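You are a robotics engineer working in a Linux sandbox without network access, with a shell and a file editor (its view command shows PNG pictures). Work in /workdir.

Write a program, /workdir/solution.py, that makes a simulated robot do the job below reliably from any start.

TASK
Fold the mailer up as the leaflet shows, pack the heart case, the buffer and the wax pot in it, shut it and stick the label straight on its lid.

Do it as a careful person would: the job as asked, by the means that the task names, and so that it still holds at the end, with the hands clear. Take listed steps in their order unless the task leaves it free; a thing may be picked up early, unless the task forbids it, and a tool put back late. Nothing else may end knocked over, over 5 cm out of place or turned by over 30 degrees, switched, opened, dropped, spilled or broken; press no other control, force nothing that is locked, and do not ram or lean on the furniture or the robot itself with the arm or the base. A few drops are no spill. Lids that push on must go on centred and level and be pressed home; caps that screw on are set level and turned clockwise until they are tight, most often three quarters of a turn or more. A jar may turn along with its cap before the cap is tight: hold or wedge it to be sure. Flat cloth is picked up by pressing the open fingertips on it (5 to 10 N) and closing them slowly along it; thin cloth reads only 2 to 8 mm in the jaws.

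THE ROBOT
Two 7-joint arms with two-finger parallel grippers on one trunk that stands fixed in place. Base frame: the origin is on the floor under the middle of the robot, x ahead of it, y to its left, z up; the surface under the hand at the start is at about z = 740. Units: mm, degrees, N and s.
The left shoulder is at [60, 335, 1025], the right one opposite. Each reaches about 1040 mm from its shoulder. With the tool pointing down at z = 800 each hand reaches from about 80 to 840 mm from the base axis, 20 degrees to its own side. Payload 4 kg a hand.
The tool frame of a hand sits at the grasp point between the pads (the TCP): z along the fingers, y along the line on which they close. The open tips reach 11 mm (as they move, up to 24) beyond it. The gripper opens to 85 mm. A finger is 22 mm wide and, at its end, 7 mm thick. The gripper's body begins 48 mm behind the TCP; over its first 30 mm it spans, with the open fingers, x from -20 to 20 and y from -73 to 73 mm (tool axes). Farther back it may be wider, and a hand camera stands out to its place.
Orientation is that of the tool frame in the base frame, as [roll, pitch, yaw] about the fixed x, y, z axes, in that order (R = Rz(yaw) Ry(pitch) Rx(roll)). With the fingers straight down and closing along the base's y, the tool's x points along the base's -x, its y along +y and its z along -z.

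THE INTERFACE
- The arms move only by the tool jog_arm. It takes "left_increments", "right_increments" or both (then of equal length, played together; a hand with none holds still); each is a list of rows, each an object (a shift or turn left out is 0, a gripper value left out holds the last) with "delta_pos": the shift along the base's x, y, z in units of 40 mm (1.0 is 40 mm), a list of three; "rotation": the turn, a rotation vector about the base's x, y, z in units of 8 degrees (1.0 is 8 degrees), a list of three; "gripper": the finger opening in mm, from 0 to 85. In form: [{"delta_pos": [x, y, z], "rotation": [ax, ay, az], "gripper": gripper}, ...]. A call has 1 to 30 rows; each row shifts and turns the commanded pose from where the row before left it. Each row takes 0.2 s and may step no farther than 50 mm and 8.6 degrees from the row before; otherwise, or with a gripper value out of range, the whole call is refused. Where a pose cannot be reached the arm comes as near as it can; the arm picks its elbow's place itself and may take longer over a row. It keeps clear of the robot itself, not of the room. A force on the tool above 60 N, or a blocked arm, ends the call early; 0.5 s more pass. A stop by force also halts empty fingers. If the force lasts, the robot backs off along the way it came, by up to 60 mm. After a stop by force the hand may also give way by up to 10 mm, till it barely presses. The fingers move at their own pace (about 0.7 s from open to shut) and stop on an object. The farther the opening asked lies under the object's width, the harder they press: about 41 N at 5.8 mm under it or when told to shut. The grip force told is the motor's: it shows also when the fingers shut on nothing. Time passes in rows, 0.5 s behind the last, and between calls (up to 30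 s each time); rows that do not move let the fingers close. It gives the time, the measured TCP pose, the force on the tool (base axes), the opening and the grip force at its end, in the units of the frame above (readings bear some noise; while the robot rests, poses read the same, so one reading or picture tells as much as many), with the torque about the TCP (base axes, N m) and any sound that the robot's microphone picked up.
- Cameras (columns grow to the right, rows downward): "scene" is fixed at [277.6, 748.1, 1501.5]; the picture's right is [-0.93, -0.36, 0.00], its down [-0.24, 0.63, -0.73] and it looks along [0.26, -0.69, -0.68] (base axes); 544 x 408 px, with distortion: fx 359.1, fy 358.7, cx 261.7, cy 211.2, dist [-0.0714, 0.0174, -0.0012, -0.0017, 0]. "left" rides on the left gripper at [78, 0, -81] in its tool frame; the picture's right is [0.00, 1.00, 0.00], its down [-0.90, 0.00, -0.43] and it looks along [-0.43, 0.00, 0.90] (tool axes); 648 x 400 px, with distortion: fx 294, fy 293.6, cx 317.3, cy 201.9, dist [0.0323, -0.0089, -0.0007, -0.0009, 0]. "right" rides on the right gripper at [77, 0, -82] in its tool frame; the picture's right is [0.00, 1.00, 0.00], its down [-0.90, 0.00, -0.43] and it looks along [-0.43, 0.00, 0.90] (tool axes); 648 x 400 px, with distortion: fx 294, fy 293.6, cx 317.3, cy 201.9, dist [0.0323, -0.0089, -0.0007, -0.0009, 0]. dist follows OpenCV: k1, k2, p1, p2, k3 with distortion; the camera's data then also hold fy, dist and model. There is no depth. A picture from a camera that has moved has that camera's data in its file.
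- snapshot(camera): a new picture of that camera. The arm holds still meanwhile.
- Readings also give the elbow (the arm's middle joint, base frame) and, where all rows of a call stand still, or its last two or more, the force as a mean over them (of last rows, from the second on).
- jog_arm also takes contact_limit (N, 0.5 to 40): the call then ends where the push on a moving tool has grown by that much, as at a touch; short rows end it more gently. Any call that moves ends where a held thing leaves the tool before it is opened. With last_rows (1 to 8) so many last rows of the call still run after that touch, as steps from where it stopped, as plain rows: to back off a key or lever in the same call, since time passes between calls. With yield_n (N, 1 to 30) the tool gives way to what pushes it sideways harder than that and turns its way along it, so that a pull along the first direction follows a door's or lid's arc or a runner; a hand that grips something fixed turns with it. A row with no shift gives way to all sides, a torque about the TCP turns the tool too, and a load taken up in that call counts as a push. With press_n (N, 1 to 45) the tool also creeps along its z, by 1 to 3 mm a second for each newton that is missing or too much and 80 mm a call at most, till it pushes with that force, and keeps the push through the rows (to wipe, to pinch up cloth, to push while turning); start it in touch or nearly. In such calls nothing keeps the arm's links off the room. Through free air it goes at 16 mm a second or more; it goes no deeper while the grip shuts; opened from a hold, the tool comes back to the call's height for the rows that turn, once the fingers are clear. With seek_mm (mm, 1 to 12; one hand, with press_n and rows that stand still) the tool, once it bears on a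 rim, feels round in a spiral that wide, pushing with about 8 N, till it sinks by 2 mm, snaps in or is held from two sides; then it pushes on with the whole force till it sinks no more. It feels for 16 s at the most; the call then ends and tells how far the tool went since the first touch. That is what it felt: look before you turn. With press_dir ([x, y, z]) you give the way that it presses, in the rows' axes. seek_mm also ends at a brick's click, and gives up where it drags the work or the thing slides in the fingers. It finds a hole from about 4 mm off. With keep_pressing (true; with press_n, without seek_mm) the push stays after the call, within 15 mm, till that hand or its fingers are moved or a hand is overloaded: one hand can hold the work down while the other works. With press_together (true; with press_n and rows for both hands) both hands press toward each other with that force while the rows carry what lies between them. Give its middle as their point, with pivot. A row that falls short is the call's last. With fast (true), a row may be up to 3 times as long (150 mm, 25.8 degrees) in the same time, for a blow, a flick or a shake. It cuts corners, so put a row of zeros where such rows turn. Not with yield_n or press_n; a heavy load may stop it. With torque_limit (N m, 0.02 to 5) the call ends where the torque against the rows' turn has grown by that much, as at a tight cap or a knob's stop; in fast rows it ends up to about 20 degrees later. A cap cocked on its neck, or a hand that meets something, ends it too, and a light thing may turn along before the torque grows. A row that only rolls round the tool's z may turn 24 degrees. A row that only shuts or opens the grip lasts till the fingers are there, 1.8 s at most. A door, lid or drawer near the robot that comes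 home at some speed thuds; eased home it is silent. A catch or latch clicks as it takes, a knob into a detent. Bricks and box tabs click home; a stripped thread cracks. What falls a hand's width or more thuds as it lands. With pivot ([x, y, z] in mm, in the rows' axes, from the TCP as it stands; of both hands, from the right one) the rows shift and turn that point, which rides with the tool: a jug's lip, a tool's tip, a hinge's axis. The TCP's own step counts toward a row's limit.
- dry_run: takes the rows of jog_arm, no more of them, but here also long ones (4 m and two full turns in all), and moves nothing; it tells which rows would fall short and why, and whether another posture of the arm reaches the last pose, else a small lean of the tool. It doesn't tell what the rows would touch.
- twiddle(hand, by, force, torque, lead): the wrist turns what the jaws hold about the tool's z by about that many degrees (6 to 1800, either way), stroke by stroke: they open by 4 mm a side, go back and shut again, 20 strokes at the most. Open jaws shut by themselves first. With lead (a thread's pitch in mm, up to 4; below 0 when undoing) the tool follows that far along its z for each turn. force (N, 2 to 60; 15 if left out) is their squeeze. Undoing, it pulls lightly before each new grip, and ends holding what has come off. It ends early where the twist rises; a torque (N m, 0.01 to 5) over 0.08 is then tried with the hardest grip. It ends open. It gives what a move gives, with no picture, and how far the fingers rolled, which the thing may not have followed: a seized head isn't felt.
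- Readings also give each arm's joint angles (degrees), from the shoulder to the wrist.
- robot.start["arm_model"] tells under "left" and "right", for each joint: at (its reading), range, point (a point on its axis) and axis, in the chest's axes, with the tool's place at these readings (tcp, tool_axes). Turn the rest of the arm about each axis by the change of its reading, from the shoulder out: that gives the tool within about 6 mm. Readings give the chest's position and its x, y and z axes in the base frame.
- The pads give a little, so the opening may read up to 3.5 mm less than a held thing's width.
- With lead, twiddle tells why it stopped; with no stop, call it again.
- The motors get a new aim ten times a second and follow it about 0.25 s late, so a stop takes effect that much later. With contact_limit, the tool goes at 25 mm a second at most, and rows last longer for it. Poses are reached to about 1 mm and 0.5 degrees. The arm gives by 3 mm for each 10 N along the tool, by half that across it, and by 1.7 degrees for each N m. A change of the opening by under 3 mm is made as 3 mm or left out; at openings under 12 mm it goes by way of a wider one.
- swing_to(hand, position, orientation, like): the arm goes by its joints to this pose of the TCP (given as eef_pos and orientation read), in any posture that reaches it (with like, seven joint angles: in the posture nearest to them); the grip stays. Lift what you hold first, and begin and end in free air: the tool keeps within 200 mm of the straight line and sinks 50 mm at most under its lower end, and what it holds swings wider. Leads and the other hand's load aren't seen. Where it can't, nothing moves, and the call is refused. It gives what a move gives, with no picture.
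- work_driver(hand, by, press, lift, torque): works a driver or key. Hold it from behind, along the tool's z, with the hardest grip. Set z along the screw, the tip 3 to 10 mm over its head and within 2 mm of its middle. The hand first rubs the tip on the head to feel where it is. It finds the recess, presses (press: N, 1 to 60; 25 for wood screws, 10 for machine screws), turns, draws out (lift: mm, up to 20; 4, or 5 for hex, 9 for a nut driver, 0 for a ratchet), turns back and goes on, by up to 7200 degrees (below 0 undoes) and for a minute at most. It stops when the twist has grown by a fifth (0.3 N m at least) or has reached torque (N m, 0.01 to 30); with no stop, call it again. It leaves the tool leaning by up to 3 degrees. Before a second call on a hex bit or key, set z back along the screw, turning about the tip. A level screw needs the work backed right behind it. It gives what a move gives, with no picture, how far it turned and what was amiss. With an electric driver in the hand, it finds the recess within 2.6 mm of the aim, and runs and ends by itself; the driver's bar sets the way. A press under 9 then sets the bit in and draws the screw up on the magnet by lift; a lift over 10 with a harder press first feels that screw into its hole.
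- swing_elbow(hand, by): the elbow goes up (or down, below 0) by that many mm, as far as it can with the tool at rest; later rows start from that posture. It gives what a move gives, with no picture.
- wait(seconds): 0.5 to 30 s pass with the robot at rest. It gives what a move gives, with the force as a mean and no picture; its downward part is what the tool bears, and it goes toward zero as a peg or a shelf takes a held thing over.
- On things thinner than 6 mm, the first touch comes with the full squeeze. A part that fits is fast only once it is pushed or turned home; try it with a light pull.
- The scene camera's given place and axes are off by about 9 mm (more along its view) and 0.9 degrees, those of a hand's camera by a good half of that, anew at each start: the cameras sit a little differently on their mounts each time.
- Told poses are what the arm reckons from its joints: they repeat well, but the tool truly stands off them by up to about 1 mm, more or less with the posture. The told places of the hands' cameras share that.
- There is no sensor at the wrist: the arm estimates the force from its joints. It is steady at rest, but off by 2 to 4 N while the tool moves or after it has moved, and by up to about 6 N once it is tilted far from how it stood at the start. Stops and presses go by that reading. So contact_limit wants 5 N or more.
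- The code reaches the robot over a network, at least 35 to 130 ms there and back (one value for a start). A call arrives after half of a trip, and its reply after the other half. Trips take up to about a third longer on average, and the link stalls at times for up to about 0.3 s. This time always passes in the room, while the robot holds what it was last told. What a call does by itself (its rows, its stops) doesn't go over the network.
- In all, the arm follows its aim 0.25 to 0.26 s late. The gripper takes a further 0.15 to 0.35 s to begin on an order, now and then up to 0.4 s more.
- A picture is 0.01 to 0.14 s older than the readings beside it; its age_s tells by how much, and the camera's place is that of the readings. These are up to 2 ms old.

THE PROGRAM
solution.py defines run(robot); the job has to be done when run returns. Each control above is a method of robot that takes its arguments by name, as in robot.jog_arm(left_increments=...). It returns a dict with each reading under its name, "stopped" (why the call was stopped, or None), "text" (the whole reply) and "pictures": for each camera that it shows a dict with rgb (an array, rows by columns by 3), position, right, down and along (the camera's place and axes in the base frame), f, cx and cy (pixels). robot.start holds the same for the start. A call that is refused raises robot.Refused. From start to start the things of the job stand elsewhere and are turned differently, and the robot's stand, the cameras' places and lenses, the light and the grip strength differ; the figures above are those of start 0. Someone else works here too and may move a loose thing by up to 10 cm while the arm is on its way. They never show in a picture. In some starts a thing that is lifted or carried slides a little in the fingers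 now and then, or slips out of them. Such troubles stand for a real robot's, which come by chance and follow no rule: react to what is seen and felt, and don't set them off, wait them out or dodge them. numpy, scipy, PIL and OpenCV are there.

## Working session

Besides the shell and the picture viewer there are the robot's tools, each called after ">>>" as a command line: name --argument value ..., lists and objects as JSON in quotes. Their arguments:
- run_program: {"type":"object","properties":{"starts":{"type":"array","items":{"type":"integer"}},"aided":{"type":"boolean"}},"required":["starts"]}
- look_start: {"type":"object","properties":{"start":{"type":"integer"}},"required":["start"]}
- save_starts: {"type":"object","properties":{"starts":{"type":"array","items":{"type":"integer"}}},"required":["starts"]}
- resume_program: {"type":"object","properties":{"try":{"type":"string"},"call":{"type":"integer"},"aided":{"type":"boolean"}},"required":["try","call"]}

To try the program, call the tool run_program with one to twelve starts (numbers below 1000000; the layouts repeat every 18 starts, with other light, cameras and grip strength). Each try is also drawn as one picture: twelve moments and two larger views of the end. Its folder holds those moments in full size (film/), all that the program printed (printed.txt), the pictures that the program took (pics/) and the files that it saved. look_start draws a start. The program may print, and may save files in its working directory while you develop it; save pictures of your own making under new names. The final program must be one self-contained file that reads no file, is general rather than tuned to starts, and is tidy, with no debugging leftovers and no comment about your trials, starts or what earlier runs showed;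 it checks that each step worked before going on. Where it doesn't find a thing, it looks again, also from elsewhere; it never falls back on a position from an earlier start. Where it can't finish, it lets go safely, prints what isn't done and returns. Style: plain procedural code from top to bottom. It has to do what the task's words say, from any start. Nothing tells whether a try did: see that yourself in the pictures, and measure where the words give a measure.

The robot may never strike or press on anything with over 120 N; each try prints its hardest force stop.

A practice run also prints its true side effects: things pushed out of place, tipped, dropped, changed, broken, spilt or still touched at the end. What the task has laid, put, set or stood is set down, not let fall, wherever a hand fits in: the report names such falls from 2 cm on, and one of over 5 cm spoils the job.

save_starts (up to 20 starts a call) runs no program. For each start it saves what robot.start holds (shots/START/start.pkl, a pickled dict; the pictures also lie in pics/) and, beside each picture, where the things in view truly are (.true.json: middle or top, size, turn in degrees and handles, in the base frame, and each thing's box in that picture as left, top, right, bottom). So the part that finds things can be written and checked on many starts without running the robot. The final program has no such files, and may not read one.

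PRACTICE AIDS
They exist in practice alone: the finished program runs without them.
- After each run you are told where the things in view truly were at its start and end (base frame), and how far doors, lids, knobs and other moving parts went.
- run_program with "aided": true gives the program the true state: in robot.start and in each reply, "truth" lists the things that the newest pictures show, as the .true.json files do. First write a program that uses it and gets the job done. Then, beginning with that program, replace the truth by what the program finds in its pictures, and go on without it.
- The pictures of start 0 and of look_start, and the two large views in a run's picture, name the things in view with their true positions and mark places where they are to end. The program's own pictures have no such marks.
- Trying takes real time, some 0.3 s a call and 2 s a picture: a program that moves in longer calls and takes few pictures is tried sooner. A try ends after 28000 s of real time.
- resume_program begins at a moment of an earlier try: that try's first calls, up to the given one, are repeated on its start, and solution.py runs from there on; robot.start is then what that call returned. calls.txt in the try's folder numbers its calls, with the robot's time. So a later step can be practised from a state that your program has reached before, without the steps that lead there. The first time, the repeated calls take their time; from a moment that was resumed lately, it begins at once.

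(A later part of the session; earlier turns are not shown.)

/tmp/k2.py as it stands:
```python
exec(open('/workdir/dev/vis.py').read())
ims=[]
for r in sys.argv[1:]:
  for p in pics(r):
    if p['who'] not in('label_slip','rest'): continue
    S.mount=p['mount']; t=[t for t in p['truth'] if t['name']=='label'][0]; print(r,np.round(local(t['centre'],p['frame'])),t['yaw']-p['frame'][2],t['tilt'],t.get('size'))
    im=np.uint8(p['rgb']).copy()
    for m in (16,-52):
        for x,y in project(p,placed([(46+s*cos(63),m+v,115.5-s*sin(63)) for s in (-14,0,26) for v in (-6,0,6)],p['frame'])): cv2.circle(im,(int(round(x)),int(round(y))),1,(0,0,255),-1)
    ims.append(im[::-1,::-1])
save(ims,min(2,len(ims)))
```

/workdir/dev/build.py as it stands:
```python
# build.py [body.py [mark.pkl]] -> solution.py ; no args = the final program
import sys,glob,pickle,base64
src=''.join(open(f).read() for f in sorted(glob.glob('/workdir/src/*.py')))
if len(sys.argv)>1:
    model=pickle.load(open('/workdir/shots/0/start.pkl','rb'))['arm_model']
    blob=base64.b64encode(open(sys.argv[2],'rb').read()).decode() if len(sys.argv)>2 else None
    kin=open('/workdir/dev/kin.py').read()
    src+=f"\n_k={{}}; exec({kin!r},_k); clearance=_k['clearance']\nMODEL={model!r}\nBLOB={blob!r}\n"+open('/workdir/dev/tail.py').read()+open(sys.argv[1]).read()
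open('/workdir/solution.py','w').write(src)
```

```bash
cd /workdir && grep -v "^   J" runs/103_start140/log.txt | cut -c1-170 | grep -v smooth_label; python /tmp/k2.py 103_start140; python -m pyflakes --version 2>&1 | head -1; python dev/build.py; awk 'length>120{print FILENAME": "FNR" "length}' solution.py; python - <<'E'
import re,ast
s=open('/workdir/solution.py').read(); t=ast.parse(s)
names=[n.name for n in t.body if isinstance(n,(ast.FunctionDef,ast.ClassDef))]+[x.id for n in t.body if isinstance(n,ast.Assign) for x in n.targets if isinstance(x,ast.Name)]
print([n for n in names if len(re.findall(r'\b'+n+r'\b',s))<2], len(s.split('\n')))
import collections; print([k for k,v in collections.Counter(names).items() if v>1])
print(re.findall(r'\n{4,}',s), [ (n,len(re.findall(r'\b'+n+r'\b',s))) for n in names if len(re.findall(r'\b'+n+r'\b',s))==2 and n.isupper()])
E
```

```text
MARK stick_label1 206
#207 t429 look_closely: L[23.7,151.8,199.0] g85.3 F[2,1,-2] R[-113.6,-525.7,203.1] g85.3 F[1,0,0] |[447,108,741]4/0 bw=91 fw=89 lbe=90 lfe=90 liw=87 llw=100 low=90 lwt=93
#208 pic right look_closely
   find label [ 370.1 -425.8   -0.7] ([370.0, -426.0, 815.0], -90.0, 0)
   choose_swivel 35
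#209 t432 peel_label: R[-210.1,-479.4,90.3] g31.7 F[-2,2,-2] |[447,108,741]4/0 
#210 t433 peel_label: R[-169.5,-482.8,82.2] g31.7 F[-2,1,-1] |[447,108,741]4/0 
#211 t435 peel_label: R[-169.9,-482.4,82.2] g0.0 F[-2,0,-1] |[447,108,741]4/0 
#212 t437 peel_label: R[-159.9,-484.1,91.2] g0.0 F[-2,0,-1] |[447,108,741]4/0 
#213 t441 peel_label: R[-132.5,-485.5,214.8] g0.0 F[0,0,-2] |[447,108,741]4/0 
#214 pic left refit
   fit [446.8 108.2   4.2] 0.77 (447.0, 108.0, 4.0)
   fit [447.  108.2   4.1] 0.88 (447.0, 108.0, 4.0)
MARK label_slip2 214
#215 t447 label_slip: L[115.5,-11.0,170.2] g85.3 F[2,-1,-3] R[12.7,18.3,188.2] g0.0 F[0,2,0] |[447,108,741]4/0 rbe=90 riw=85 rlw=100
#216 pic left label_slip
   label_slip None
#217 t450 look_closely: R[-113.1,-526.6,203.3] g85.3 F[0,1,0] |[447,108,741]4/0 row=90
#218 pic right look_closely
   find label [ 370.  -426.6   -0.8] ([370.0, -426.0, 815.0], -90.0, 0)
   choose_swivel 35
#219 t454 peel_label: R[-181.3,-483.5,90.1] g32.0 F[-1,-1,-3] |[447,108,741]4/0 
#220 t455 peel_label: R[-141.3,-486.5,82.2] g32.0 F[-2,1,-2] |[447,108,741]4/0 
#221 t456 peel_label: R[-140.8,-486.4,82.9] g0.4 F[2,1,1] |[447,108,741]4/0  l[-114,-527,82]-94/0
#222 t458 peel_label: R[-132.7,-487.4,91.2] g0.4 F[-2,4,-1] |[447,108,741]4/0  l[-114,-527,89]-94/0
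#223 t462 peel_label: R[-104.1,-489.9,214.6] g0.4 F[-3,2,-1] |[447,108,741]4/0  l[-94,-529,185]-99/58
#224 pic left refit
   fit [444.8 107.3   4.3] 0.65 (447.0, 108.0, 4.0)
   fit [444.8 107.3   4.3] 0.65 (447.0, 108.0, 4.0)
MARK label_slip3 224
#225 t468 label_slip: R[12.0,17.9,189.2] g0.4 F[-2,2,-2] |[447,108,741]4/0  l[27,-19,160]-95/54
#226 pic left label_slip
   label_slip [3.4 1.3]
#227 t470 lay_label: L[9.4,71.3,91.3] g0.0 F[2,1,2] R[9.2,17.5,166.6] g0.4 F[-1,1,-1] |[447,108,741]4/0  l[24,-21,138]-96/54
#228 t472 lay_label: L[9.1,74.1,79.0] g0.0 F[2,-1,18] |[447,108,741]4/0 
#229 t475 lay_label: R[-30.5,17.6,92.2] g0.4 F[-2,3,-2] |[447,108,741]4/0 rfe=90 l[-3,-21,89]-91/4
#230 t478 lay_label: L[33.9,12.0,80.7] g0.0 F[3,0,21] |[447,108,741]4/0 
#231 t479 lay_label: R[-32.5,15.4,94.7] g11.9 F[-2,2,-1] |[447,108,741]4/0 
#232 t480 lay_label: R[-42.7,5.3,105.7] g11.9 F[-1,0,-3] |[447,108,741]4/0  l[-3,-21,78]-91/4
#233 t482 lay_label: R[-62.0,-14.2,127.5] g11.9 F[-2,1,-2] |[447,108,741]4/0 
#234 t484 lay_label: L[9.5,74.4,79.2] g0.0 F[5,-2,19] |[447,108,741]4/0 
#247 t513 look_closely: R[-28.2,-49.0,196.4] g85.3 F[0,2,-1] |[447,110,741]4/0 
#248 pic right look_closely
   find label [446.3  88.5   3.3] ([445.0, 87.0, 816.0], -87.0, 2)
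103_start140 [-114. -527.   75.] -94.02660010753567 0 [100.0, 91.0, 0.0]
103_start140 [ 27. -19. 160.] -95.02660010753567 54 [100.0, 91.0, 0.0]
python3.13: No module named pyflakes
[] 1369
[]
[] [('WING', 2), ('OUTER', 2), ('INNER', 2), ('FRONT', 2), ('BACK_UP', 2), ('WINGS_IN', 2), ('REST', 2), ('SLIDING', 2), ('RIGHT_HAND_LOW', 2), ('LEFT_HAND_LOW', 2), ('TOO_NEAR_TO_GRIP', 2), ('FEEDER', 2), ('STOW', 2)]
```

View /tmp/a.png

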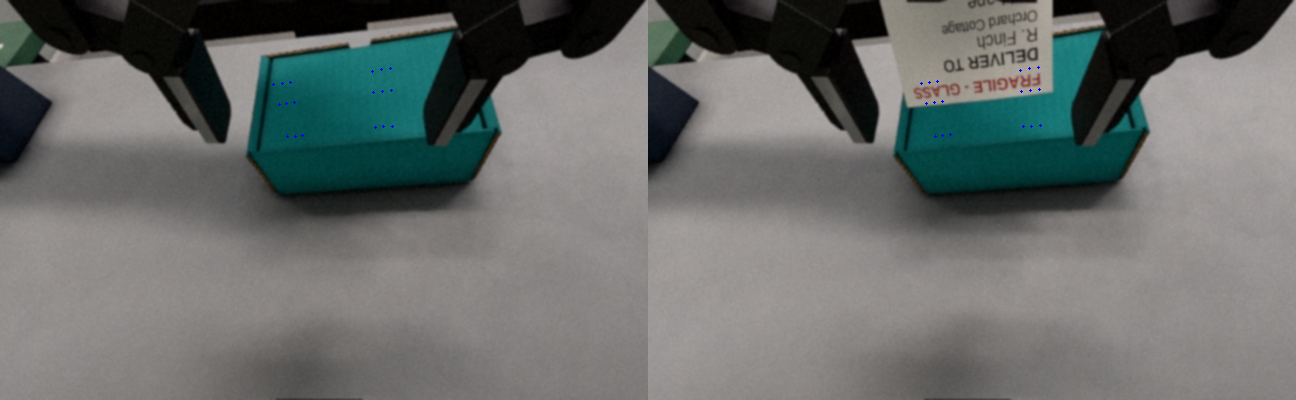

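```bash
cd /workdir && python dev/build.py && python -c "import solution" && grep -c "" solution.py && grep -nE "truth|pickle|open\(|print\(" solution.py; cp solution.py /tmp/final_a.py
```

```text
1368
400:def red_print(picture, hull):
441:                marks = red_print(picture, hull)
1355:        print(f"The {hand} hand is not quite clear, because {trouble}.")
1366:            print(f"Stopped, because {trouble}. Not done: {', '.join(name for name, _ in STEPS[index:])}.")
1368:    print("The mailer is folded, packed, shut and labelled.")
```

>>> run_program --starts '[1022,1020,1019,1015,1025,1024,1009,1011,1013]'

```text
start 1022: the program ran to its end; ended at 462 s after 239 calls; force stops 0; side effects: none; picture: runs/104_start1022/film.png
truly, at the start (base frame, mm): mailer middle [467.0, 4.0, 741.0], turned -123.0 degrees; heart case middle [407.0, 350.0, 748.0], turned -125.0 degrees; mailer inside top [470.0, 2.0, 743.0], turned -123.0 degrees; buffer middle [324.0, 171.0, 748.0], turned -177.0 degrees; wax pot middle [527.0, 344.0, 748.0], turned 81.0 degrees; label middle [370.0, -426.0, 815.0], turned -90.0 degrees; brass upright middle [595.0, 620.0, 847.0], turned -90.0 degrees; brass hook middle [577.0, 565.0, 774.0], turned -90.0 degrees; mailer right outer wall middle [392.0, -109.0, 741.0], turned to -0.0 degrees (shut 90.0, open 0.0); mailer right back ear middle [479.0, -150.0, 741.0], turned to 0.0 degrees (shut 90.0, open 0.0); mailer back wall middle [548.0, -49.0, 741.0], turned to -0.0 degrees (shut 90.0, open 0.0); mailer right wall top middle [369.0, -143.0, 741.0], turned to 0.0 degrees (shut 90.0, open 0.0); brass upright middle [595.0, 670.0, 847.0], turned -90.0 degrees; mailer right front ear middle [321.0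, -45.0, 741.0], turned to -0.0 degrees (shut 90.0, open 0.0); mailer right inner wall middle [347.0, -177.0, 741.0], turned to 0.0 degrees (shut 90.0, open 0.0); mailer front wall middle [387.0, 57.0, 741.0], turned to -0.0 degrees (shut 90.0, open 0.0)
truly, at the end (base frame, mm): mailer middle [449.0, 108.0, 741.0], turned -90.0 degrees; label middle [448.0, 88.0, 816.0], turned -90.0 degrees; mailer right wall top middle [450.0, 13.0, 817.0], turned to 88.8 degrees (shut 90.0, open 0.0); mailer lid middle [450.0, 108.0, 814.0], turned to 91.5 degrees (shut 90.0, open 0.0); mailer left wall top middle [449.0, 203.0, 816.0], turned to 92.1 degrees (shut 90.0, open 0.0); mailer right lid wing middle [452.0, 26.0, 787.0], turned to 99.7 degrees (shut 90.0, open 0.0); mailer right inner wall middle [450.0, 17.0, 780.0], turned to 90.6 degrees (shut 90.0, open 0.0); mailer right front ear middle [417.0, 13.0, 778.0], turned to 89.5 degrees (shut 90.0, open 0.0); mailer right outer wall middle [450.0, 9.0, 779.0], turned to 89.6 degrees (shut 90.0, open 0.0); mailer front wall middle [390.0, 108.0, 779.0], turned to 89.4 degrees (shut 90.0, open 0.0); mailer tuck flap middle [393.0, 108.0, 778.0], turned to 88.2 degrees (shut 90.0, open 0.0); mailer left lid wing middle [451.0, 190.0, 787.0], turned to 99.6 degrees (shut 90.0, open 0.0); mailer left outer wall middle [449.0, 206.0, 779.0], turned to 89.6 degrees (shut 90.0, open 0.0); mailer left inner wall middle [449.0, 199.0, 779.0], turned to 87.4 degrees (shut 90.0, open 0.0); mailer back wall middle [508.0, 108.0, 779.0], turned to 90.8 degrees (shut 90.0, open 0.0); brass hook middle [577.0, 565.0, 774.0], turned -90.0 degrees
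truly, parts that move: mailer right outer wall turns from 90 (shut) to 0 (open) degrees: -0 at the start, -0.1 to 90.4 on the way, 89.6 at the end; mailer right back ear turns from 90 (shut) to 0 (open) degrees: 0 at the start, -1.2 to 156.7 on the way, 89.5 at the end; mailer back wall turns from 90 (shut) to 0 (open) degrees: -0 at the start, -0 to 91 on the way, 90.8 at the end; mailer right wall top turns from 90 (shut) to 0 (open) degrees: 0 at the start, -0.1 to 91.4 on the way, 88.8 at the end; mailer right front ear turns from 90 (shut) to 0 (open) degrees: -0 at the start, -36.9 to 155.4 on the way, 89.5 at the end; mailer right inner wall turns from 90 (shut) to 0 (open) degrees: 0 at the start, 0 to 111 on the way, 90.6 at the end; mailer front wall turns from 90 (shut) to 0 (open) degrees: -0 at the start, -0 to 149.3 on the way, 89.4 at the end; mailer right lid wing turns from 90 (shut) to 0 (open) degrees: 0 at the start, -0.3 to 172 on the way, 99.7 at the end
The mailer is folded, packed, shut and labelled.

start 1020: the program ran to its end; ended at 487 s after 237 calls; force stops 0; side effects: none; picture: runs/104_start1020/film.png
truly, at the start (base frame, mm): mailer middle [462.0, 100.0, 741.0], turned -115.0 degrees; heart case middle [490.0, 559.0, 748.0], turned 96.0 degrees; mailer inside top [466.0, 98.0, 743.0], turned -115.0 degrees; buffer middle [626.0, 394.0, 748.0], turned -102.0 degrees; wax pot middle [709.0, 294.0, 748.0], turned -2.0 degrees; label middle [567.0, -284.0, 815.0], turned -74.0 degrees; mailer left inner wall middle [554.0, 296.0, 741.0], turned to 0.0 degrees (shut 90.0, open 0.0); mailer right wall top middle [387.0, -61.0, 741.0], turned to 0.0 degrees (shut 90.0, open 0.0); mailer right outer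 wall middle [405.0, -24.0, 741.0], turned to -0.0 degrees (shut 90.0, open 0.0); mailer right inner wall middle [370.0, -97.0, 741.0], turned to 0.0 degrees (shut 90.0, open 0.0); mailer right front ear middle [325.0, 30.0, 741.0], turned to -0.0 degrees (shut 90.0, open 0.0); mailer left wall top middle [537.0, 260.0, 741.0], turned to 0.0 degrees (shut 90.0, open 0.0); mailer left front ear middle [427.0, 250.0, 741.0], turned to -0.0 degrees (shut 90.0, open 0.0); mailer right back ear middle [497.0, -51.0, 741.0], turned to 0.0 degrees (shut 90.0, open 0.0); mailer left outer wall middle [520.0, 223.0, 741.0], turned to -0.0 degrees (shut 90.0, open 0.0); mailer front wall middle [375.0, 140.0, 741.0], turned to -0.0 degrees (shut 90.0, open 0.0)
truly, at the end (base frame, mm): mailer middle [426.0, 112.0, 741.0], turned -89.0 degrees; label middle [425.0, 91.0, 816.0], turned -89.0 degrees; mailer right wall top middle [427.0, 17.0, 816.0], turned to 91.2 degrees (shut 90.0, open 0.0); mailer lid middle [426.0, 112.0, 814.0], turned to 91.5 degrees (shut 90.0, open 0.0); mailer left wall top middle [424.0, 207.0, 816.0], turned to 93.2 degrees (shut 90.0, open 0.0); mailer right lid wing middle [429.0, 30.0, 787.0], turned to 99.9 degrees (shut 90.0, open 0.0); mailer right inner wall middle [427.0, 20.0, 779.0], turned to 88.2 degrees (shut 90.0, open 0.0); mailer right front ear middle [394.0, 16.0, 778.0], turned to 89.5 degrees (shut 90.0, open 0.0); mailer right outer wall middle [427.0, 13.0, 779.0], turned to 89.6 degrees (shut 90.0, open 0.0); mailer front wall middle [366.0, 111.0, 779.0], turned to 89.4 degrees (shut 90.0, open 0.0); mailer left outer wall middle [424.0, 210.0, 779.0], turned to 89.7 degrees (shut 90.0, open 0.0); mailer tuck flap middle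 [369.0, 111.0, 778.0], turned to 88.2 degrees (shut 90.0, open 0.0); mailer left inner wall middle [424.0, 203.0, 779.0], turned to 86.3 degrees (shut 90.0, open 0.0); mailer back wall middle [484.0, 113.0, 779.0], turned to 90.8 degrees (shut 90.0, open 0.0); label feeder middle [603.0, -273.0, 777.0], turned -74.0 degrees
truly, parts that move: mailer left inner wall turns from 90 (shut) to 0 (open) degrees: 0 at the start, 0 to 108.1 on the way, 86.3 at the end; mailer right wall top turns from 90 (shut) to 0 (open) degrees: 0 at the start, -0.1 to 97.5 on the way, 91.2 at the end; mailer right outer wall turns from 90 (shut) to 0 (open) degrees: -0 at the start, -0 to 90.4 on the way, 89.6 at the end; mailer right inner wall turns from 90 (shut) to 0 (open) degrees: 0 at the start, 0 to 107.2 on the way, 88.2 at the end; mailer right front ear turns from 90 (shut) to 0 (open) degrees: -0 at the start, -47.5 to 155.6 on the way, 89.5 at the end; mailer left wall top turns from 90 (shut) to 0 (open) degrees: 0 at the start, 0 to 99.4 on the way, 93.2 at the end; mailer left front ear turns from 90 (shut) to 0 (open) degrees: -0 at the start, -47.5 to 155.8 on the way, 89.5 at the end; mailer right back ear turns from 90 (shut) to 0 (open) degrees: 0 at the start, -1.2 to 158.7 on the way, 89.5 at the end
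The mailer is folded, packed, shut and labelled.

start 1019: the program ran to its end; ended at 458 s after 229 calls; force stops 0; side effects: none; picture: runs/104_start1019/film.png
truly, at the start (base frame, mm): mailer middle [575.0, 139.0, 741.0], turned -86.0 degrees; heart case middle [710.0, 449.0, 748.0], turned -174.0 degrees; mailer inside top [579.0, 140.0, 743.0], turned -86.0 degrees; buffer middle [457.0, 309.0, 748.0], turned -162.0 degrees; wax pot middle [548.0, 467.0, 748.0], turned 55.0 degrees; label middle [782.0, -228.0, 815.0], turned -116.0 degrees; mailer right front ear middle [489.0, 11.0, 741.0], turned to -0.0 degrees (shut 90.0, open 0.0); mailer left inner wall middle [559.0, 356.0, 741.0], turned to 0.0 degrees (shut 90.0, open 0.0); mailer right wall top middle [588.0, -37.0, 741.0], turned to 0.0 degrees (shut 90.0, open 0.0); mailer right outer wall middle [585.0, 4.0, 741.0], turned to -0.0 degrees (shut 90.0, open 0.0); mailer right inner wall middle [591.0, -77.0, 741.0], turned to 0.0 degrees (shut 90.0, open 0.0); mailer left wall top middle [562.0, 316.0, 741.0], turned to 0.0 degrees (shut 90.0, open 0.0); mailer front wall middle [479.0, 132.0, 741.0], turned to -0.0 degrees (shut 90.0, open 0.0); mailer left outer wall middle [565.0, 275.0, 741.0], turned to -0.0 degrees (shut 90.0, open 0.0); mailer left front ear middle [471.0, 254.0, 741.0], turned to -0.0 degrees (shut 90.0, open 0.0); mailer right back ear middle [679.0, 25.0, 741.0], turned to 0.0 degrees (shut 90.0, open 0.0)
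truly, at the end (base frame, mm): mailer middle [525.0, 123.0, 741.0], turned -82.0 degrees; label middle [526.0, 102.0, 816.0], turned -83.0 degrees; mailer right wall top middle [538.0, 29.0, 817.0], turned to 88.7 degrees (shut 90.0, open 0.0); mailer lid middle [526.0, 123.0, 814.0], turned to 91.5 degrees (shut 90.0, open 0.0); mailer left wall top middle [512.0, 217.0, 816.0], turned to 92.2 degrees (shut 90.0, open 0.0); mailer right lid wing middle [538.0, 42.0, 787.0], turned to 99.8 degrees (shut 90.0, open 0.0); mailer right front ear middle [506.0, 24.0, 778.0], turned to 89.5 degrees (shut 90.0, open 0.0); mailer front wall middle [466.0, 115.0, 779.0], turned to 89.4 degrees (shut 90.0, open 0.0); mailer tuck flap middle [469.0, 115.0, 778.0], turned to 88.2 degrees (shut 90.0, open 0.0); mailer right inner wall middle [538.0, 33.0, 780.0], turned to 90.7 degrees (shut 90.0, open 0.0); mailer right outer wall middle [539.0, 25.0, 779.0], turned to 89.6 degrees (shut 90.0, open 0.0); mailer left lid wing middle [516.0, 205.0, 787.0], turned to 99.7 degrees (shut 90.0, open 0.0); mailer left outer wall middle [512.0, 221.0, 779.0], turned to 89.6 degrees (shut 90.0, open 0.0); mailer left inner wall middle [513.0, 214.0, 779.0], turned to 87.3 degrees (shut 90.0, open 0.0); mailer back wall middle [583.0, 131.0, 779.0], turned to 90.8 degrees (shut 90.0, open 0.0)
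truly, parts that move: mailer right front ear turns from 90 (shut) to 0 (open) degrees: -0 at the start, -31.3 to 153.2 on the way, 89.5 at the end; mailer left inner wall turns from 90 (shut) to 0 (open) degrees: 0 at the start, 0 to 107.2 on the way, 87.3 at the end; mailer right wall top turns from 90 (shut) to 0 (open) degrees: 0 at the start, -0.2 to 90.8 on the way, 88.7 at the end; mailer right outer wall turns from 90 (shut) to 0 (open) degrees: -0 at the start, -0 to 90.4 on the way, 89.6 at the end; mailer right inner wall turns from 90 (shut) to 0 (open) degrees: 0 at the start, 0 to 108.8 on the way, 90.7 at the end; mailer left wall top turns from 90 (shut) to 0 (open) degrees: 0 at the start, 0 to 99.5 on the way, 92.2 at the end; mailer front wall turns from 90 (shut) to 0 (open) degrees: -0 at the start, -0 to 148 on the way, 89.4 at the end; mailer left outer wall turns from 90 (shut) to 0 (open) degrees: -0 at the start, -0 to 90.3 on the way, 89.6 at the end
The mailer is folded, packed, shut and labelled.

start 1015: the program ran to its end; ended at 479 s after 236 calls; force stops 0; side effects: none; picture: runs/104_start1015/film.png
truly, at the start (base frame, mm): mailer middle [548.0, -105.0, 741.0], turned -71.0 degrees; heart case middle [576.0, 352.0, 748.0], turned -28.0 degrees; mailer inside top [552.0, -104.0, 743.0], turned -71.0 degrees; buffer middle [800.0, 145.0, 748.0], turned -54.0 degrees; wax pot middle [762.0, 273.0, 748.0], turned -68.0 degrees; label middle [677.0, -445.0, 815.0], turned -103.0 degrees; mailer right front ear middle [496.0, -251.0, 741.0], turned to -0.0 degrees (shut 90.0, open 0.0); mailer front wall middle [457.0, -136.0, 741.0], turned to -0.0 degrees (shut 90.0, open 0.0); mailer right outer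 wall middle [591.0, -234.0, 741.0], turned to -0.0 degrees (shut 90.0, open 0.0); mailer right wall top middle [604.0, -273.0, 741.0], turned to 0.0 degrees (shut 90.0, open 0.0); mailer right inner wall middle [617.0, -311.0, 741.0], turned to 0.0 degrees (shut 90.0, open 0.0); mailer left inner wall middle [479.0, 101.0, 741.0], turned to 0.0 degrees (shut 90.0, open 0.0); mailer right back ear middle [677.0, -190.0, 741.0], turned to 0.0 degrees (shut 90.0, open 0.0); mailer back wall middle [639.0, -74.0, 741.0], turned to -0.0 degrees (shut 90.0, open 0.0); mailer left wall top middle [491.0, 62.0, 741.0], turned to 0.0 degrees (shut 90.0, open 0.0); mailer left front ear middle [419.0, -20.0, 741.0], turned to -0.0 degrees (shut 90.0, open 0.0)
truly, at the end (base frame, mm): mailer middle [501.0, -34.0, 741.0], turned -85.0 degrees; label middle [501.0, -54.0, 816.0], turned -86.0 degrees; mailer lid middle [501.0, -34.0, 814.0], turned to 91.5 degrees (shut 90.0, open 0.0); mailer left wall top middle [493.0, 61.0, 816.0], turned to 91.2 degrees (shut 90.0, open 0.0); mailer right wall top middle [508.0, -129.0, 816.0], turned to 93.6 degrees (shut 90.0, open 0.0); mailer right lid wing middle [509.0, -116.0, 787.0], turned to 99.9 degrees (shut 90.0, open 0.0); mailer front wall middle [441.0, -39.0, 779.0], turned to 89.4 degrees (shut 90.0, open 0.0); mailer tuck flap middle [444.0, -38.0, 778.0], turned to 88.2 degrees (shut 90.0, open 0.0); mailer left outer wall middle [493.0, 64.0, 779.0], turned to 89.6 degrees (shut 90.0, open 0.0); mailer right front ear middle [475.0, -131.0, 778.0], turned to 89.5 degrees (shut 90.0, open 0.0); mailer left inner wall middle [493.0, 57.0, 779.0], turned to 88.2 degrees (shut 90.0, open 0.0); mailer right inner wall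 middle [508.0, -125.0, 779.0], turned to 85.9 degrees (shut 90.0, open 0.0); mailer right outer wall middle [508.0, -132.0, 779.0], turned to 89.7 degrees (shut 90.0, open 0.0); mailer back wall middle [559.0, -29.0, 779.0], turned to 90.8 degrees (shut 90.0, open 0.0)
truly, parts that move: mailer right front ear turns from 90 (shut) to 0 (open) degrees: -0 at the start, -45.9 to 153.4 on the way, 89.5 at the end; mailer front wall turns from 90 (shut) to 0 (open) degrees: -0 at the start, -0 to 151.5 on the way, 89.4 at the end; mailer right outer wall turns from 90 (shut) to 0 (open) degrees: -0 at the start, -0 to 90.4 on the way, 89.7 at the end; mailer right wall top turns from 90 (shut) to 0 (open) degrees: 0 at the start, -0.2 to 95.1 on the way, 93.6 at the end; mailer right inner wall turns from 90 (shut) to 0 (open) degrees: 0 at the start, 0 to 108.7 on the way, 85.9 at the end; mailer left inner wall turns from 90 (shut) to 0 (open) degrees: 0 at the start, 0 to 109.3 on the way, 88.2 at the end; mailer right back ear turns from 90 (shut) to 0 (open) degrees: 0 at the start, -0.6 to 158.8 on the way, 89.5 at the end; mailer back wall turns from 90 (shut) to 0 (open) degrees: -0 at the start, -0 to 91 on the way, 90.8 at the end
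The mailer is folded, packed, shut and labelled.

start 1025: the program ran to its end; ended at 463 s after 225 calls; force stops 0; side effects: none; picture: runs/104_start1025/film.png
truly, at the start (base frame, mm): mailer middle [481.0, 146.0, 741.0], turned -110.0 degrees; heart case middle [584.0, 468.0, 748.0], turned 149.0 degrees; mailer inside top [485.0, 144.0, 743.0], turned -110.0 degrees; buffer middle [710.0, 369.0, 748.0], turned 37.0 degrees; wax pot middle [467.0, 424.0, 748.0], turned -141.0 degrees; label middle [668.0, -149.0, 815.0], turned -114.0 degrees; mailer right inner wall middle [408.0, -59.0, 741.0], turned to 0.0 degrees (shut 90.0, open 0.0); mailer right wall top middle [422.0, -21.0, 741.0], turned to 0.0 degrees (shut 90.0, open 0.0); mailer right outer wall middle [436.0, 17.0, 741.0], turned to -0.0 degrees (shut 90.0, open 0.0); mailer left inner wall middle [554.0, 350.0, 741.0], turned to 0.0 degrees (shut 90.0, open 0.0); mailer right front ear middle [351.0, 63.0, 741.0], turned to -0.0 degrees (shut 90.0, open 0.0); mailer left wall top middle [540.0, 312.0, 741.0], turned to 0.0 degrees (shut 90.0, open 0.0); mailer left front ear middle [432.0, 292.0, 741.0], turned to -0.0 degrees (shut 90.0, open 0.0); mailer right back ear middle [530.0, -1.0, 741.0], turned to 0.0 degrees (shut 90.0, open 0.0); mailer left outer wall middle [527.0, 274.0, 741.0], turned to -0.0 degrees (shut 90.0, open 0.0); mailer front wall middle [390.0, 178.0, 741.0], turned to -0.0 degrees (shut 90.0, open 0.0)
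truly, at the end (base frame, mm): mailer middle [462.0, 149.0, 741.0], turned -90.0 degrees; label middle [460.0, 128.0, 816.0], turned -91.0 degrees; mailer right wall top middle [462.0, 53.0, 816.0], turned to 93.6 degrees (shut 90.0, open 0.0); mailer lid middle [463.0, 149.0, 814.0], turned to 91.5 degrees (shut 90.0, open 0.0); mailer left wall top middle [463.0, 244.0, 816.0], turned to 92.3 degrees (shut 90.0, open 0.0); mailer right lid wing middle [464.0, 66.0, 787.0], turned to 99.7 degrees (shut 90.0, open 0.0); mailer right front ear middle [429.0, 54.0, 778.0], turned to 89.5 degrees (shut 90.0, open 0.0); mailer right inner wall middle [462.0, 57.0, 779.0], turned to 85.9 degrees (shut 90.0, open 0.0); mailer right outer wall middle [462.0, 50.0, 779.0], turned to 89.7 degrees (shut 90.0, open 0.0); mailer front wall middle [403.0, 149.0, 779.0], turned to 89.4 degrees (shut 90.0, open 0.0); mailer tuck flap middle [406.0, 149.0, 778.0], turned to 88.2 degrees (shut 90.0, open 0.0); mailer left outer wall middle [463.0, 247.0, 779.0], turned to 89.6 degrees (shut 90.0, open 0.0); mailer left inner wall middle [463.0, 240.0, 779.0], turned to 87.1 degrees (shut 90.0, open 0.0); mailer back wall middle [521.0, 148.0, 779.0], turned to 90.8 degrees (shut 90.0, open 0.0); label feeder middle [701.0, -165.0, 777.0], turned -113.0 degrees
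truly, parts that move: mailer right inner wall turns from 90 (shut) to 0 (open) degrees: 0 at the start, 0 to 109.5 on the way, 85.9 at the end; mailer right wall top turns from 90 (shut) to 0 (open) degrees: 0 at the start, 0 to 94.3 on the way, 93.6 at the end; mailer right outer wall turns from 90 (shut) to 0 (open) degrees: -0 at the start, -0 to 90.4 on the way, 89.7 at the end; mailer left inner wall turns from 90 (shut) to 0 (open) degrees: 0 at the start, 0 to 110.4 on the way, 87.1 at the end; mailer right front ear turns from 90 (shut) to 0 (open) degrees: -0 at the start, -39.1 to 154.9 on the way, 89.5 at the end; mailer left wall top turns from 90 (shut) to 0 (open) degrees: 0 at the start, 0 to 98.6 on the way, 92.3 at the end; mailer left front ear turns from 90 (shut) to 0 (open) degrees: -0 at the start, -39.1 to 157.1 on the way, 89.5 at the end; mailer right back ear turns from 90 (shut) to 0 (open) degrees: 0 at the start, -0.8 to 157 on the way, 89.5 at the end
The mailer is folded, packed, shut and labelled.

start 1024: the program ran to its end; ended at 438 s after 225 calls; force stops 0; side effects: none; picture: runs/104_start1024/film.png
truly, at the start (base frame, mm): mailer middle [539.0, -30.0, 741.0], turned -73.0 degrees; heart case middle [522.0, 351.0, 748.0], turned -141.0 degrees; mailer inside top [542.0, -29.0, 743.0], turned -73.0 degrees; buffer middle [605.0, 214.0, 748.0], turned 3.0 degrees; wax pot middle [664.0, 338.0, 748.0], turned -120.0 degrees; label middle [702.0, -362.0, 815.0], turned -79.0 degrees; mailer right front ear middle [482.0, -174.0, 741.0], turned to -0.0 degrees (shut 90.0, open 0.0); mailer right outer wall middle [578.0, -161.0, 741.0], turned to -0.0 degrees (shut 90.0, open 0.0); mailer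 right wall top middle [589.0, -200.0, 741.0], turned to 0.0 degrees (shut 90.0, open 0.0); mailer right inner wall middle [601.0, -238.0, 741.0], turned to 0.0 degrees (shut 90.0, open 0.0); mailer front wall middle [446.0, -58.0, 741.0], turned to -0.0 degrees (shut 90.0, open 0.0); mailer right back ear middle [665.0, -119.0, 741.0], turned to 0.0 degrees (shut 90.0, open 0.0); mailer back wall middle [631.0, -2.0, 741.0], turned to -0.0 degrees (shut 90.0, open 0.0); mailer left inner wall middle [476.0, 178.0, 741.0], turned to 0.0 degrees (shut 90.0, open 0.0); mailer left wall top middle [488.0, 139.0, 741.0], turned to 0.0 degrees (shut 90.0, open 0.0); label feeder middle [738.0, -355.0, 777.0], turned -79.0 degrees
truly, at the end (base frame, mm): mailer middle [492.0, -20.0, 741.0], turned -90.0 degrees; label middle [490.0, -42.0, 816.0], turned -90.0 degrees; mailer lid middle [492.0, -20.0, 814.0], turned to 91.5 degrees (shut 90.0, open 0.0); mailer left wall top middle [491.0, 75.0, 816.0], turned to 91.0 degrees (shut 90.0, open 0.0); mailer right wall top middle [492.0, -115.0, 816.0], turned to 93.0 degrees (shut 90.0, open 0.0); mailer right lid wing middle [494.0, -102.0, 787.0], turned to 99.8 degrees (shut 90.0, open 0.0); mailer front wall middle [432.0, -20.0, 779.0], turned to 89.4 degrees (shut 90.0, open 0.0); mailer tuck flap middle [435.0, -20.0, 778.0], turned to 88.2 degrees (shut 90.0, open 0.0); mailer left lid wing middle [493.0, 63.0, 786.0], turned to 97.8 degrees (shut 90.0, open 0.0); mailer right inner wall middle [492.0, -111.0, 779.0], turned to 86.4 degrees (shut 90.0, open 0.0); mailer left outer wall middle [491.0, 79.0, 779.0], turned to 89.6 degrees (shut 90.0, open 0.0); mailer right front ear middle [459.0, -115.0, 778.0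], turned to 89.5 degrees (shut 90.0, open 0.0); mailer left inner wall middle [491.0, 71.0, 779.0], turned to 88.4 degrees (shut 90.0, open 0.0); mailer right outer wall middle [492.0, -118.0, 779.0], turned to 89.7 degrees (shut 90.0, open 0.0); mailer back wall middle [550.0, -20.0, 779.0], turned to 90.8 degrees (shut 90.0, open 0.0); label feeder middle [739.0, -355.0, 777.0], turned -80.0 degrees
truly, parts that move: mailer right front ear turns from 90 (shut) to 0 (open) degrees: -0 at the start, -45.6 to 157.3 on the way, 89.5 at the end; mailer right outer wall turns from 90 (shut) to 0 (open) degrees: -0 at the start, -0 to 90.4 on the way, 89.7 at the end; mailer right wall top turns from 90 (shut) to 0 (open) degrees: 0 at the start, -0.2 to 97.2 on the way, 93 at the end; mailer right inner wall turns from 90 (shut) to 0 (open) degrees: 0 at the start, 0 to 110.5 on the way, 86.4 at the end; mailer front wall turns from 90 (shut) to 0 (open) degrees: -0 at the start, -0 to 151.5 on the way, 89.4 at the end; mailer right back ear turns from 90 (shut) to 0 (open) degrees: 0 at the start, -1 to 156.5 on the way, 89.5 at the end; mailer back wall turns from 90 (shut) to 0 (open) degrees: -0 at the start, -0 to 91 on the way, 90.8 at the end; mailer left inner wall turns from 90 (shut) to 0 (open) degrees: 0 at the start, 0 to 110 on the way, 88.4 at the end
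The mailer is folded, packed, shut and labelled.

start 1009: the program ran to its end; ended at 464 s after 242 calls; force stops 0; side effects: none; picture: runs/104_start1009/film.png
truly, at the start (base frame, mm): mailer middle [547.0, -29.0, 741.0], turned -99.0 degrees; heart case middle [464.0, 273.0, 748.0], turned 14.0 degrees; mailer inside top [551.0, -30.0, 743.0], turned -99.0 degrees; buffer middle [754.0, 204.0, 748.0], turned -91.0 degrees; wax pot middle [427.0, 455.0, 748.0], turned 60.0 degrees; label middle [622.0, -313.0, 815.0], turned -59.0 degrees; mailer right outer wall middle [526.0, -164.0, 741.0], turned to -0.0 degrees (shut 90.0, open 0.0); mailer right wall top middle [520.0, -204.0, 741.0], turned to 0.0 degrees (shut 90.0, open 0.0); mailer right inner wall middle [513.0, -244.0, 741.0], turned to 0.0 degrees (shut 90.0, open 0.0); mailer right front ear middle [434.0, -135.0, 741.0], turned to -0.0 degrees (shut 90.0, open 0.0); mailer right back ear middle [622.0, -164.0, 741.0], turned to 0.0 degrees (shut 90.0, open 0.0); label feeder middle [654.0, -294.0, 777.0], turned -59.0 degrees; mailer front wall middle [452.0, -14.0, 741.0], turned to -0.0 degrees (shut 90.0, open 0.0); mailer back wall middle [643.0, -45.0, 741.0], turned to -0.0 degrees (shut 90.0, open 0.0); mailer right lid wing middle [718.0, -173.0, 741.0], turned to 0.0 degrees (shut 90.0, open 0.0); mailer lid middle [737.0, -59.0, 741.0], turned to -0.0 degrees (shut 90.0, open 0.0)
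truly, at the end (base frame, mm): mailer middle [497.0, 57.0, 741.0], turned -90.0 degrees; label middle [497.0, 37.0, 816.0], turned -91.0 degrees; mailer right wall top middle [497.0, -38.0, 817.0], turned to 88.7 degrees (shut 90.0, open 0.0); mailer lid middle [498.0, 57.0, 814.0], turned to 91.5 degrees (shut 90.0, open 0.0); mailer left wall top middle [498.0, 152.0, 816.0], turned to 91.5 degrees (shut 90.0, open 0.0); mailer right lid wing middle [499.0, -25.0, 787.0], turned to 99.7 degrees (shut 90.0, open 0.0); mailer right front ear middle [464.0, -38.0, 778.0], turned to 89.5 degrees (shut 90.0, open 0.0); mailer right inner wall middle [497.0, -34.0, 780.0], turned to 90.7 degrees (shut 90.0, open 0.0); mailer front wall middle [438.0, 57.0, 779.0], turned to 89.4 degrees (shut 90.0, open 0.0); mailer right outer wall middle [497.0, -42.0, 779.0], turned to 89.6 degrees (shut 90.0, open 0.0); mailer tuck flap middle [441.0, 57.0, 778.0], turned to 88.2 degrees (shut 90.0, open 0.0); mailer left outer wall middle [498.0, 155.0, 779.0], turned to 89.6 degrees (shut 90.0, open 0.0); mailer left inner wall middle [498.0, 148.0, 779.0], turned to 88.0 degrees (shut 90.0, open 0.0); mailer back wall middle [556.0, 57.0, 779.0], turned to 90.8 degrees (shut 90.0, open 0.0); label feeder middle [654.0, -294.0, 777.0], turned -59.0 degrees
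truly, parts that move: mailer right outer wall turns from 90 (shut) to 0 (open) degrees: -0 at the start, -0 to 90.4 on the way, 89.6 at the end; mailer right wall top turns from 90 (shut) to 0 (open) degrees: 0 at the start, -0.2 to 91.3 on the way, 88.7 at the end; mailer right inner wall turns from 90 (shut) to 0 (open) degrees: 0 at the start, 0 to 110.5 on the way, 90.7 at the end; mailer right front ear turns from 90 (shut) to 0 (open) degrees: -0 at the start, -33.6 to 153.9 on the way, 89.5 at the end; mailer right back ear turns from 90 (shut) to 0 (open) degrees: 0 at the start, -0.9 to 158 on the way, 89.5 at the end; mailer front wall turns from 90 (shut) to 0 (open) degrees: -0 at the start, -0 to 148.5 on the way, 89.4 at the end; mailer back wall turns from 90 (shut) to 0 (open) degrees: -0 at the start, -0.3 to 91 on the way, 90.8 at the end; mailer right lid wing turns from 90 (shut) to 0 (open) degrees: 0 at the start, -0.5 to 172 on the way, 99.7 at the end
The mailer is folded, packed, shut and labelled.

start 1011: the program ran to its end; ended at 584 s after 294 calls; force stops 0; side effects: none; picture: runs/104_start1011/film.png
truly, at the start (base frame, mm): mailer middle [551.0, -88.0, 741.0], turned -98.0 degrees; heart case middle [825.0, 155.0, 748.0], turned 106.0 degrees; mailer inside top [555.0, -89.0, 743.0], turned -98.0 degrees; buffer middle [592.0, 340.0, 748.0], turned -6.0 degrees; wax pot middle [721.0, 196.0, 748.0], turned -19.0 degrees; label middle [655.0, -420.0, 815.0], turned -69.0 degrees; mailer right front ear middle [440.0, -195.0, 741.0], turned to -0.0 degrees (shut 90.0, open 0.0); mailer front wall middle [456.0, -74.0, 741.0], turned to -0.0 degrees (shut 90.0, open 0.0); mailer left inner wall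 middle [582.0, 127.0, 741.0], turned to 0.0 degrees (shut 90.0, open 0.0); mailer right outer wall middle [532.0, -223.0, 741.0], turned to -0.0 degrees (shut 90.0, open 0.0); mailer right wall top middle [526.0, -263.0, 741.0], turned to 0.0 degrees (shut 90.0, open 0.0); mailer left wall top middle [576.0, 87.0, 741.0], turned to 0.0 degrees (shut 90.0, open 0.0); mailer right inner wall middle [520.0, -303.0, 741.0], turned to 0.0 degrees (shut 90.0, open 0.0); mailer left front ear middle [474.0, 46.0, 741.0], turned to -0.0 degrees (shut 90.0, open 0.0); mailer left outer wall middle [571.0, 46.0, 741.0], turned to -0.0 degrees (shut 90.0, open 0.0); mailer right back ear middle [628.0, -222.0, 741.0], turned to 0.0 degrees (shut 90.0, open 0.0)
truly, at the end (base frame, mm): mailer middle [507.0, -20.0, 741.0], turned -90.0 degrees; label middle [507.0, -41.0, 816.0], turned -90.0 degrees; mailer lid middle [508.0, -20.0, 814.0], turned to 91.5 degrees (shut 90.0, open 0.0); mailer left wall top middle [507.0, 75.0, 816.0], turned to 92.5 degrees (shut 90.0, open 0.0); mailer right wall top middle [508.0, -115.0, 816.0], turned to 91.4 degrees (shut 90.0, open 0.0); mailer right lid wing middle [510.0, -102.0, 787.0], turned to 99.8 degrees (shut 90.0, open 0.0); mailer front wall middle [448.0, -20.0, 779.0], turned to 89.4 degrees (shut 90.0, open 0.0); mailer left lid wing middle [509.0, 64.0, 786.0], turned to 97.3 degrees (shut 90.0, open 0.0); mailer tuck flap middle [451.0, -20.0, 778.0], turned to 88.2 degrees (shut 90.0, open 0.0); mailer left outer wall middle [507.0, 79.0, 779.0], turned to 89.6 degrees (shut 90.0, open 0.0); mailer right inner wall middle [508.0, -111.0, 779.0], turned to 88.1 degrees (shut 90.0, open 0.0); mailer right front ear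 middle [475.0, -115.0, 778.0], turned to 89.5 degrees (shut 90.0, open 0.0); mailer left inner wall middle [507.0, 71.0, 779.0], turned to 87.0 degrees (shut 90.0, open 0.0); mailer right outer wall middle [508.0, -118.0, 779.0], turned to 89.6 degrees (shut 90.0, open 0.0); mailer back wall middle [566.0, -20.0, 779.0], turned to 90.8 degrees (shut 90.0, open 0.0); label feeder middle [690.0, -406.0, 777.0], turned -69.0 degrees
truly, parts that move: mailer right front ear turns from 90 (shut) to 0 (open) degrees: -0 at the start, -40.4 to 156.1 on the way, 89.5 at the end; mailer front wall turns from 90 (shut) to 0 (open) degrees: -0 at the start, -0 to 150.1 on the way, 89.4 at the end; mailer left inner wall turns from 90 (shut) to 0 (open) degrees: 0 at the start, -0.1 to 110.5 on the way, 87 at the end; mailer right outer wall turns from 90 (shut) to 0 (open) degrees: -0 at the start, -0 to 90.4 on the way, 89.6 at the end; mailer right wall top turns from 90 (shut) to 0 (open) degrees: 0 at the start, -0.2 to 92.8 on the way, 91.4 at the end; mailer left wall top turns from 90 (shut) to 0 (open) degrees: 0 at the start, -0.1 to 99.5 on the way, 92.5 at the end; mailer right inner wall turns from 90 (shut) to 0 (open) degrees: 0 at the start, -0.1 to 110.4 on the way, 88.1 at the end; mailer left front ear turns from 90 (shut) to 0 (open) degrees: -0 at the start, -40.4 to 158.3 on the way, 89.5 at the end
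The mailer is folded, packed, shut and labelled.

start 1013: the program ran to its end; ended at 444 s after 222 calls; force stops 0; side effects: none; picture: runs/104_start1013/film.png
truly, at the start (base frame, mm): mailer middle [488.0, 28.0, 741.0], turned -68.0 degrees; heart case middle [530.0, 356.0, 748.0], turned -172.0 degrees; mailer inside top [492.0, 30.0, 743.0], turned -68.0 degrees; buffer middle [654.0, 406.0, 748.0], turned -48.0 degrees; wax pot middle [362.0, 319.0, 748.0], turned -11.0 degrees; label middle [629.0, -342.0, 815.0], turned -52.0 degrees; mailer front wall middle [398.0, -7.0, 741.0], turned to -0.0 degrees (shut 90.0, open 0.0); mailer right front ear middle [444.0, -120.0, 741.0], turned to -0.0 degrees (shut 90.0, open 0.0); mailer left front ear middle [355.0, 106.0, 741.0], turned to -0.0 degrees (shut 90.0, open 0.0); mailer right outer wall middle [538.0, -98.0, 741.0], turned to -0.0 degrees (shut 90.0, open 0.0); mailer left outer wall middle [438.0, 155.0, 741.0], turned to -0.0 degrees (shut 90.0, open 0.0); mailer right wall top middle [553.0, -136.0, 741.0], turned to 0.0 degrees (shut 90.0, open 0.0); mailer back wall middle [578.0, 64.0, 741.0], turned to -0.0 degrees (shut 90.0, open 0.0); mailer left wall top middle [423.0, 193.0, 741.0], turned to 0.0 degrees (shut 90.0, open 0.0); mailer left inner wall middle [408.0, 230.0, 741.0], turned to 0.0 degrees (shut 90.0, open 0.0); mailer right inner wall middle [568.0, -173.0, 741.0], turned to 0.0 degrees (shut 90.0, open 0.0)
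truly, at the end (base frame, mm): mailer middle [438.0, 34.0, 741.0], turned -89.0 degrees; label middle [438.0, 14.0, 816.0], turned -89.0 degrees; mailer lid middle [438.0, 34.0, 814.0], turned to 91.5 degrees (shut 90.0, open 0.0); mailer left wall top middle [436.0, 129.0, 816.0], turned to 92.6 degrees (shut 90.0, open 0.0); mailer right wall top middle [440.0, -62.0, 816.0], turned to 91.7 degrees (shut 90.0, open 0.0); mailer right lid wing middle [442.0, -49.0, 787.0], turned to 99.7 degrees (shut 90.0, open 0.0); mailer left outer wall middle [436.0, 132.0, 779.0], turned to 89.6 degrees (shut 90.0, open 0.0); mailer front wall middle [378.0, 32.0, 779.0], turned to 89.4 degrees (shut 90.0, open 0.0); mailer tuck flap middle [381.0, 32.0, 778.0], turned to 88.2 degrees (shut 90.0, open 0.0); mailer right inner wall middle [440.0, -58.0, 779.0], turned to 87.8 degrees (shut 90.0, open 0.0); mailer left inner wall middle [436.0, 125.0, 779.0], turned to 86.8 degrees (shut 90.0, open 0.0); mailer right front ear middle [407.0, -62.0, 778.0], turned to 89.5 degrees (shut 90.0, open 0.0); mailer right outer wall middle [440.0, -65.0, 779.0], turned to 89.6 degrees (shut 90.0, open 0.0); mailer left front ear middle [403.0, 128.0, 778.0], turned to 89.5 degrees (shut 90.0, open 0.0); mailer back wall middle [496.0, 35.0, 779.0], turned to 90.8 degrees (shut 90.0, open 0.0); label feeder middle [658.0, -319.0, 777.0], turned -51.0 degrees
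truly, parts that move: mailer front wall turns from 90 (shut) to 0 (open) degrees: -0 at the start, -0 to 151.5 on the way, 89.4 at the end; mailer right front ear turns from 90 (shut) to 0 (open) degrees: -0 at the start, -45.6 to 154.9 on the way, 89.5 at the end; mailer left front ear turns from 90 (shut) to 0 (open) degrees: -0 at the start, -45.6 to 155.5 on the way, 89.5 at the end; mailer right outer wall turns from 90 (shut) to 0 (open) degrees: -0 at the start, -0 to 90.4 on the way, 89.6 at the end; mailer left outer wall turns from 90 (shut) to 0 (open) degrees: -0 at the start, -0 to 90.3 on the way, 89.6 at the end; mailer right wall top turns from 90 (shut) to 0 (open) degrees: 0 at the start, -0.1 to 98.3 on the way, 91.7 at the end; mailer back wall turns from 90 (shut) to 0 (open) degrees: -0 at the start, -0.3 to 91 on the way, 90.8 at the end; mailer left wall top turns from 90 (shut) to 0 (open) degrees: 0 at the start, 0 to 99.6 on the way, 92.6 at the end
The mailer is folded, packed, shut and labelled.
```

```bash
cd /workdir; cmp solution.py /tmp/final_a.py && echo same; wc -l solution.py; ls runs | tail -15; ls runs/104_start1011; cat runs/104_start1011/printed.txt
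```

```text
same
1368 solution.py
101_start138
101_start140
101_start141
101_start158
102_start140
103_start140
104_start1009
104_start1011
104_start1013
104_start1015
104_start1019
104_start1020
104_start1022
104_start1024
104_start1025
calls.txt
film
film.png
pics
printed.txt
solution.py
The mailer is folded, packed, shut and labelled.
```

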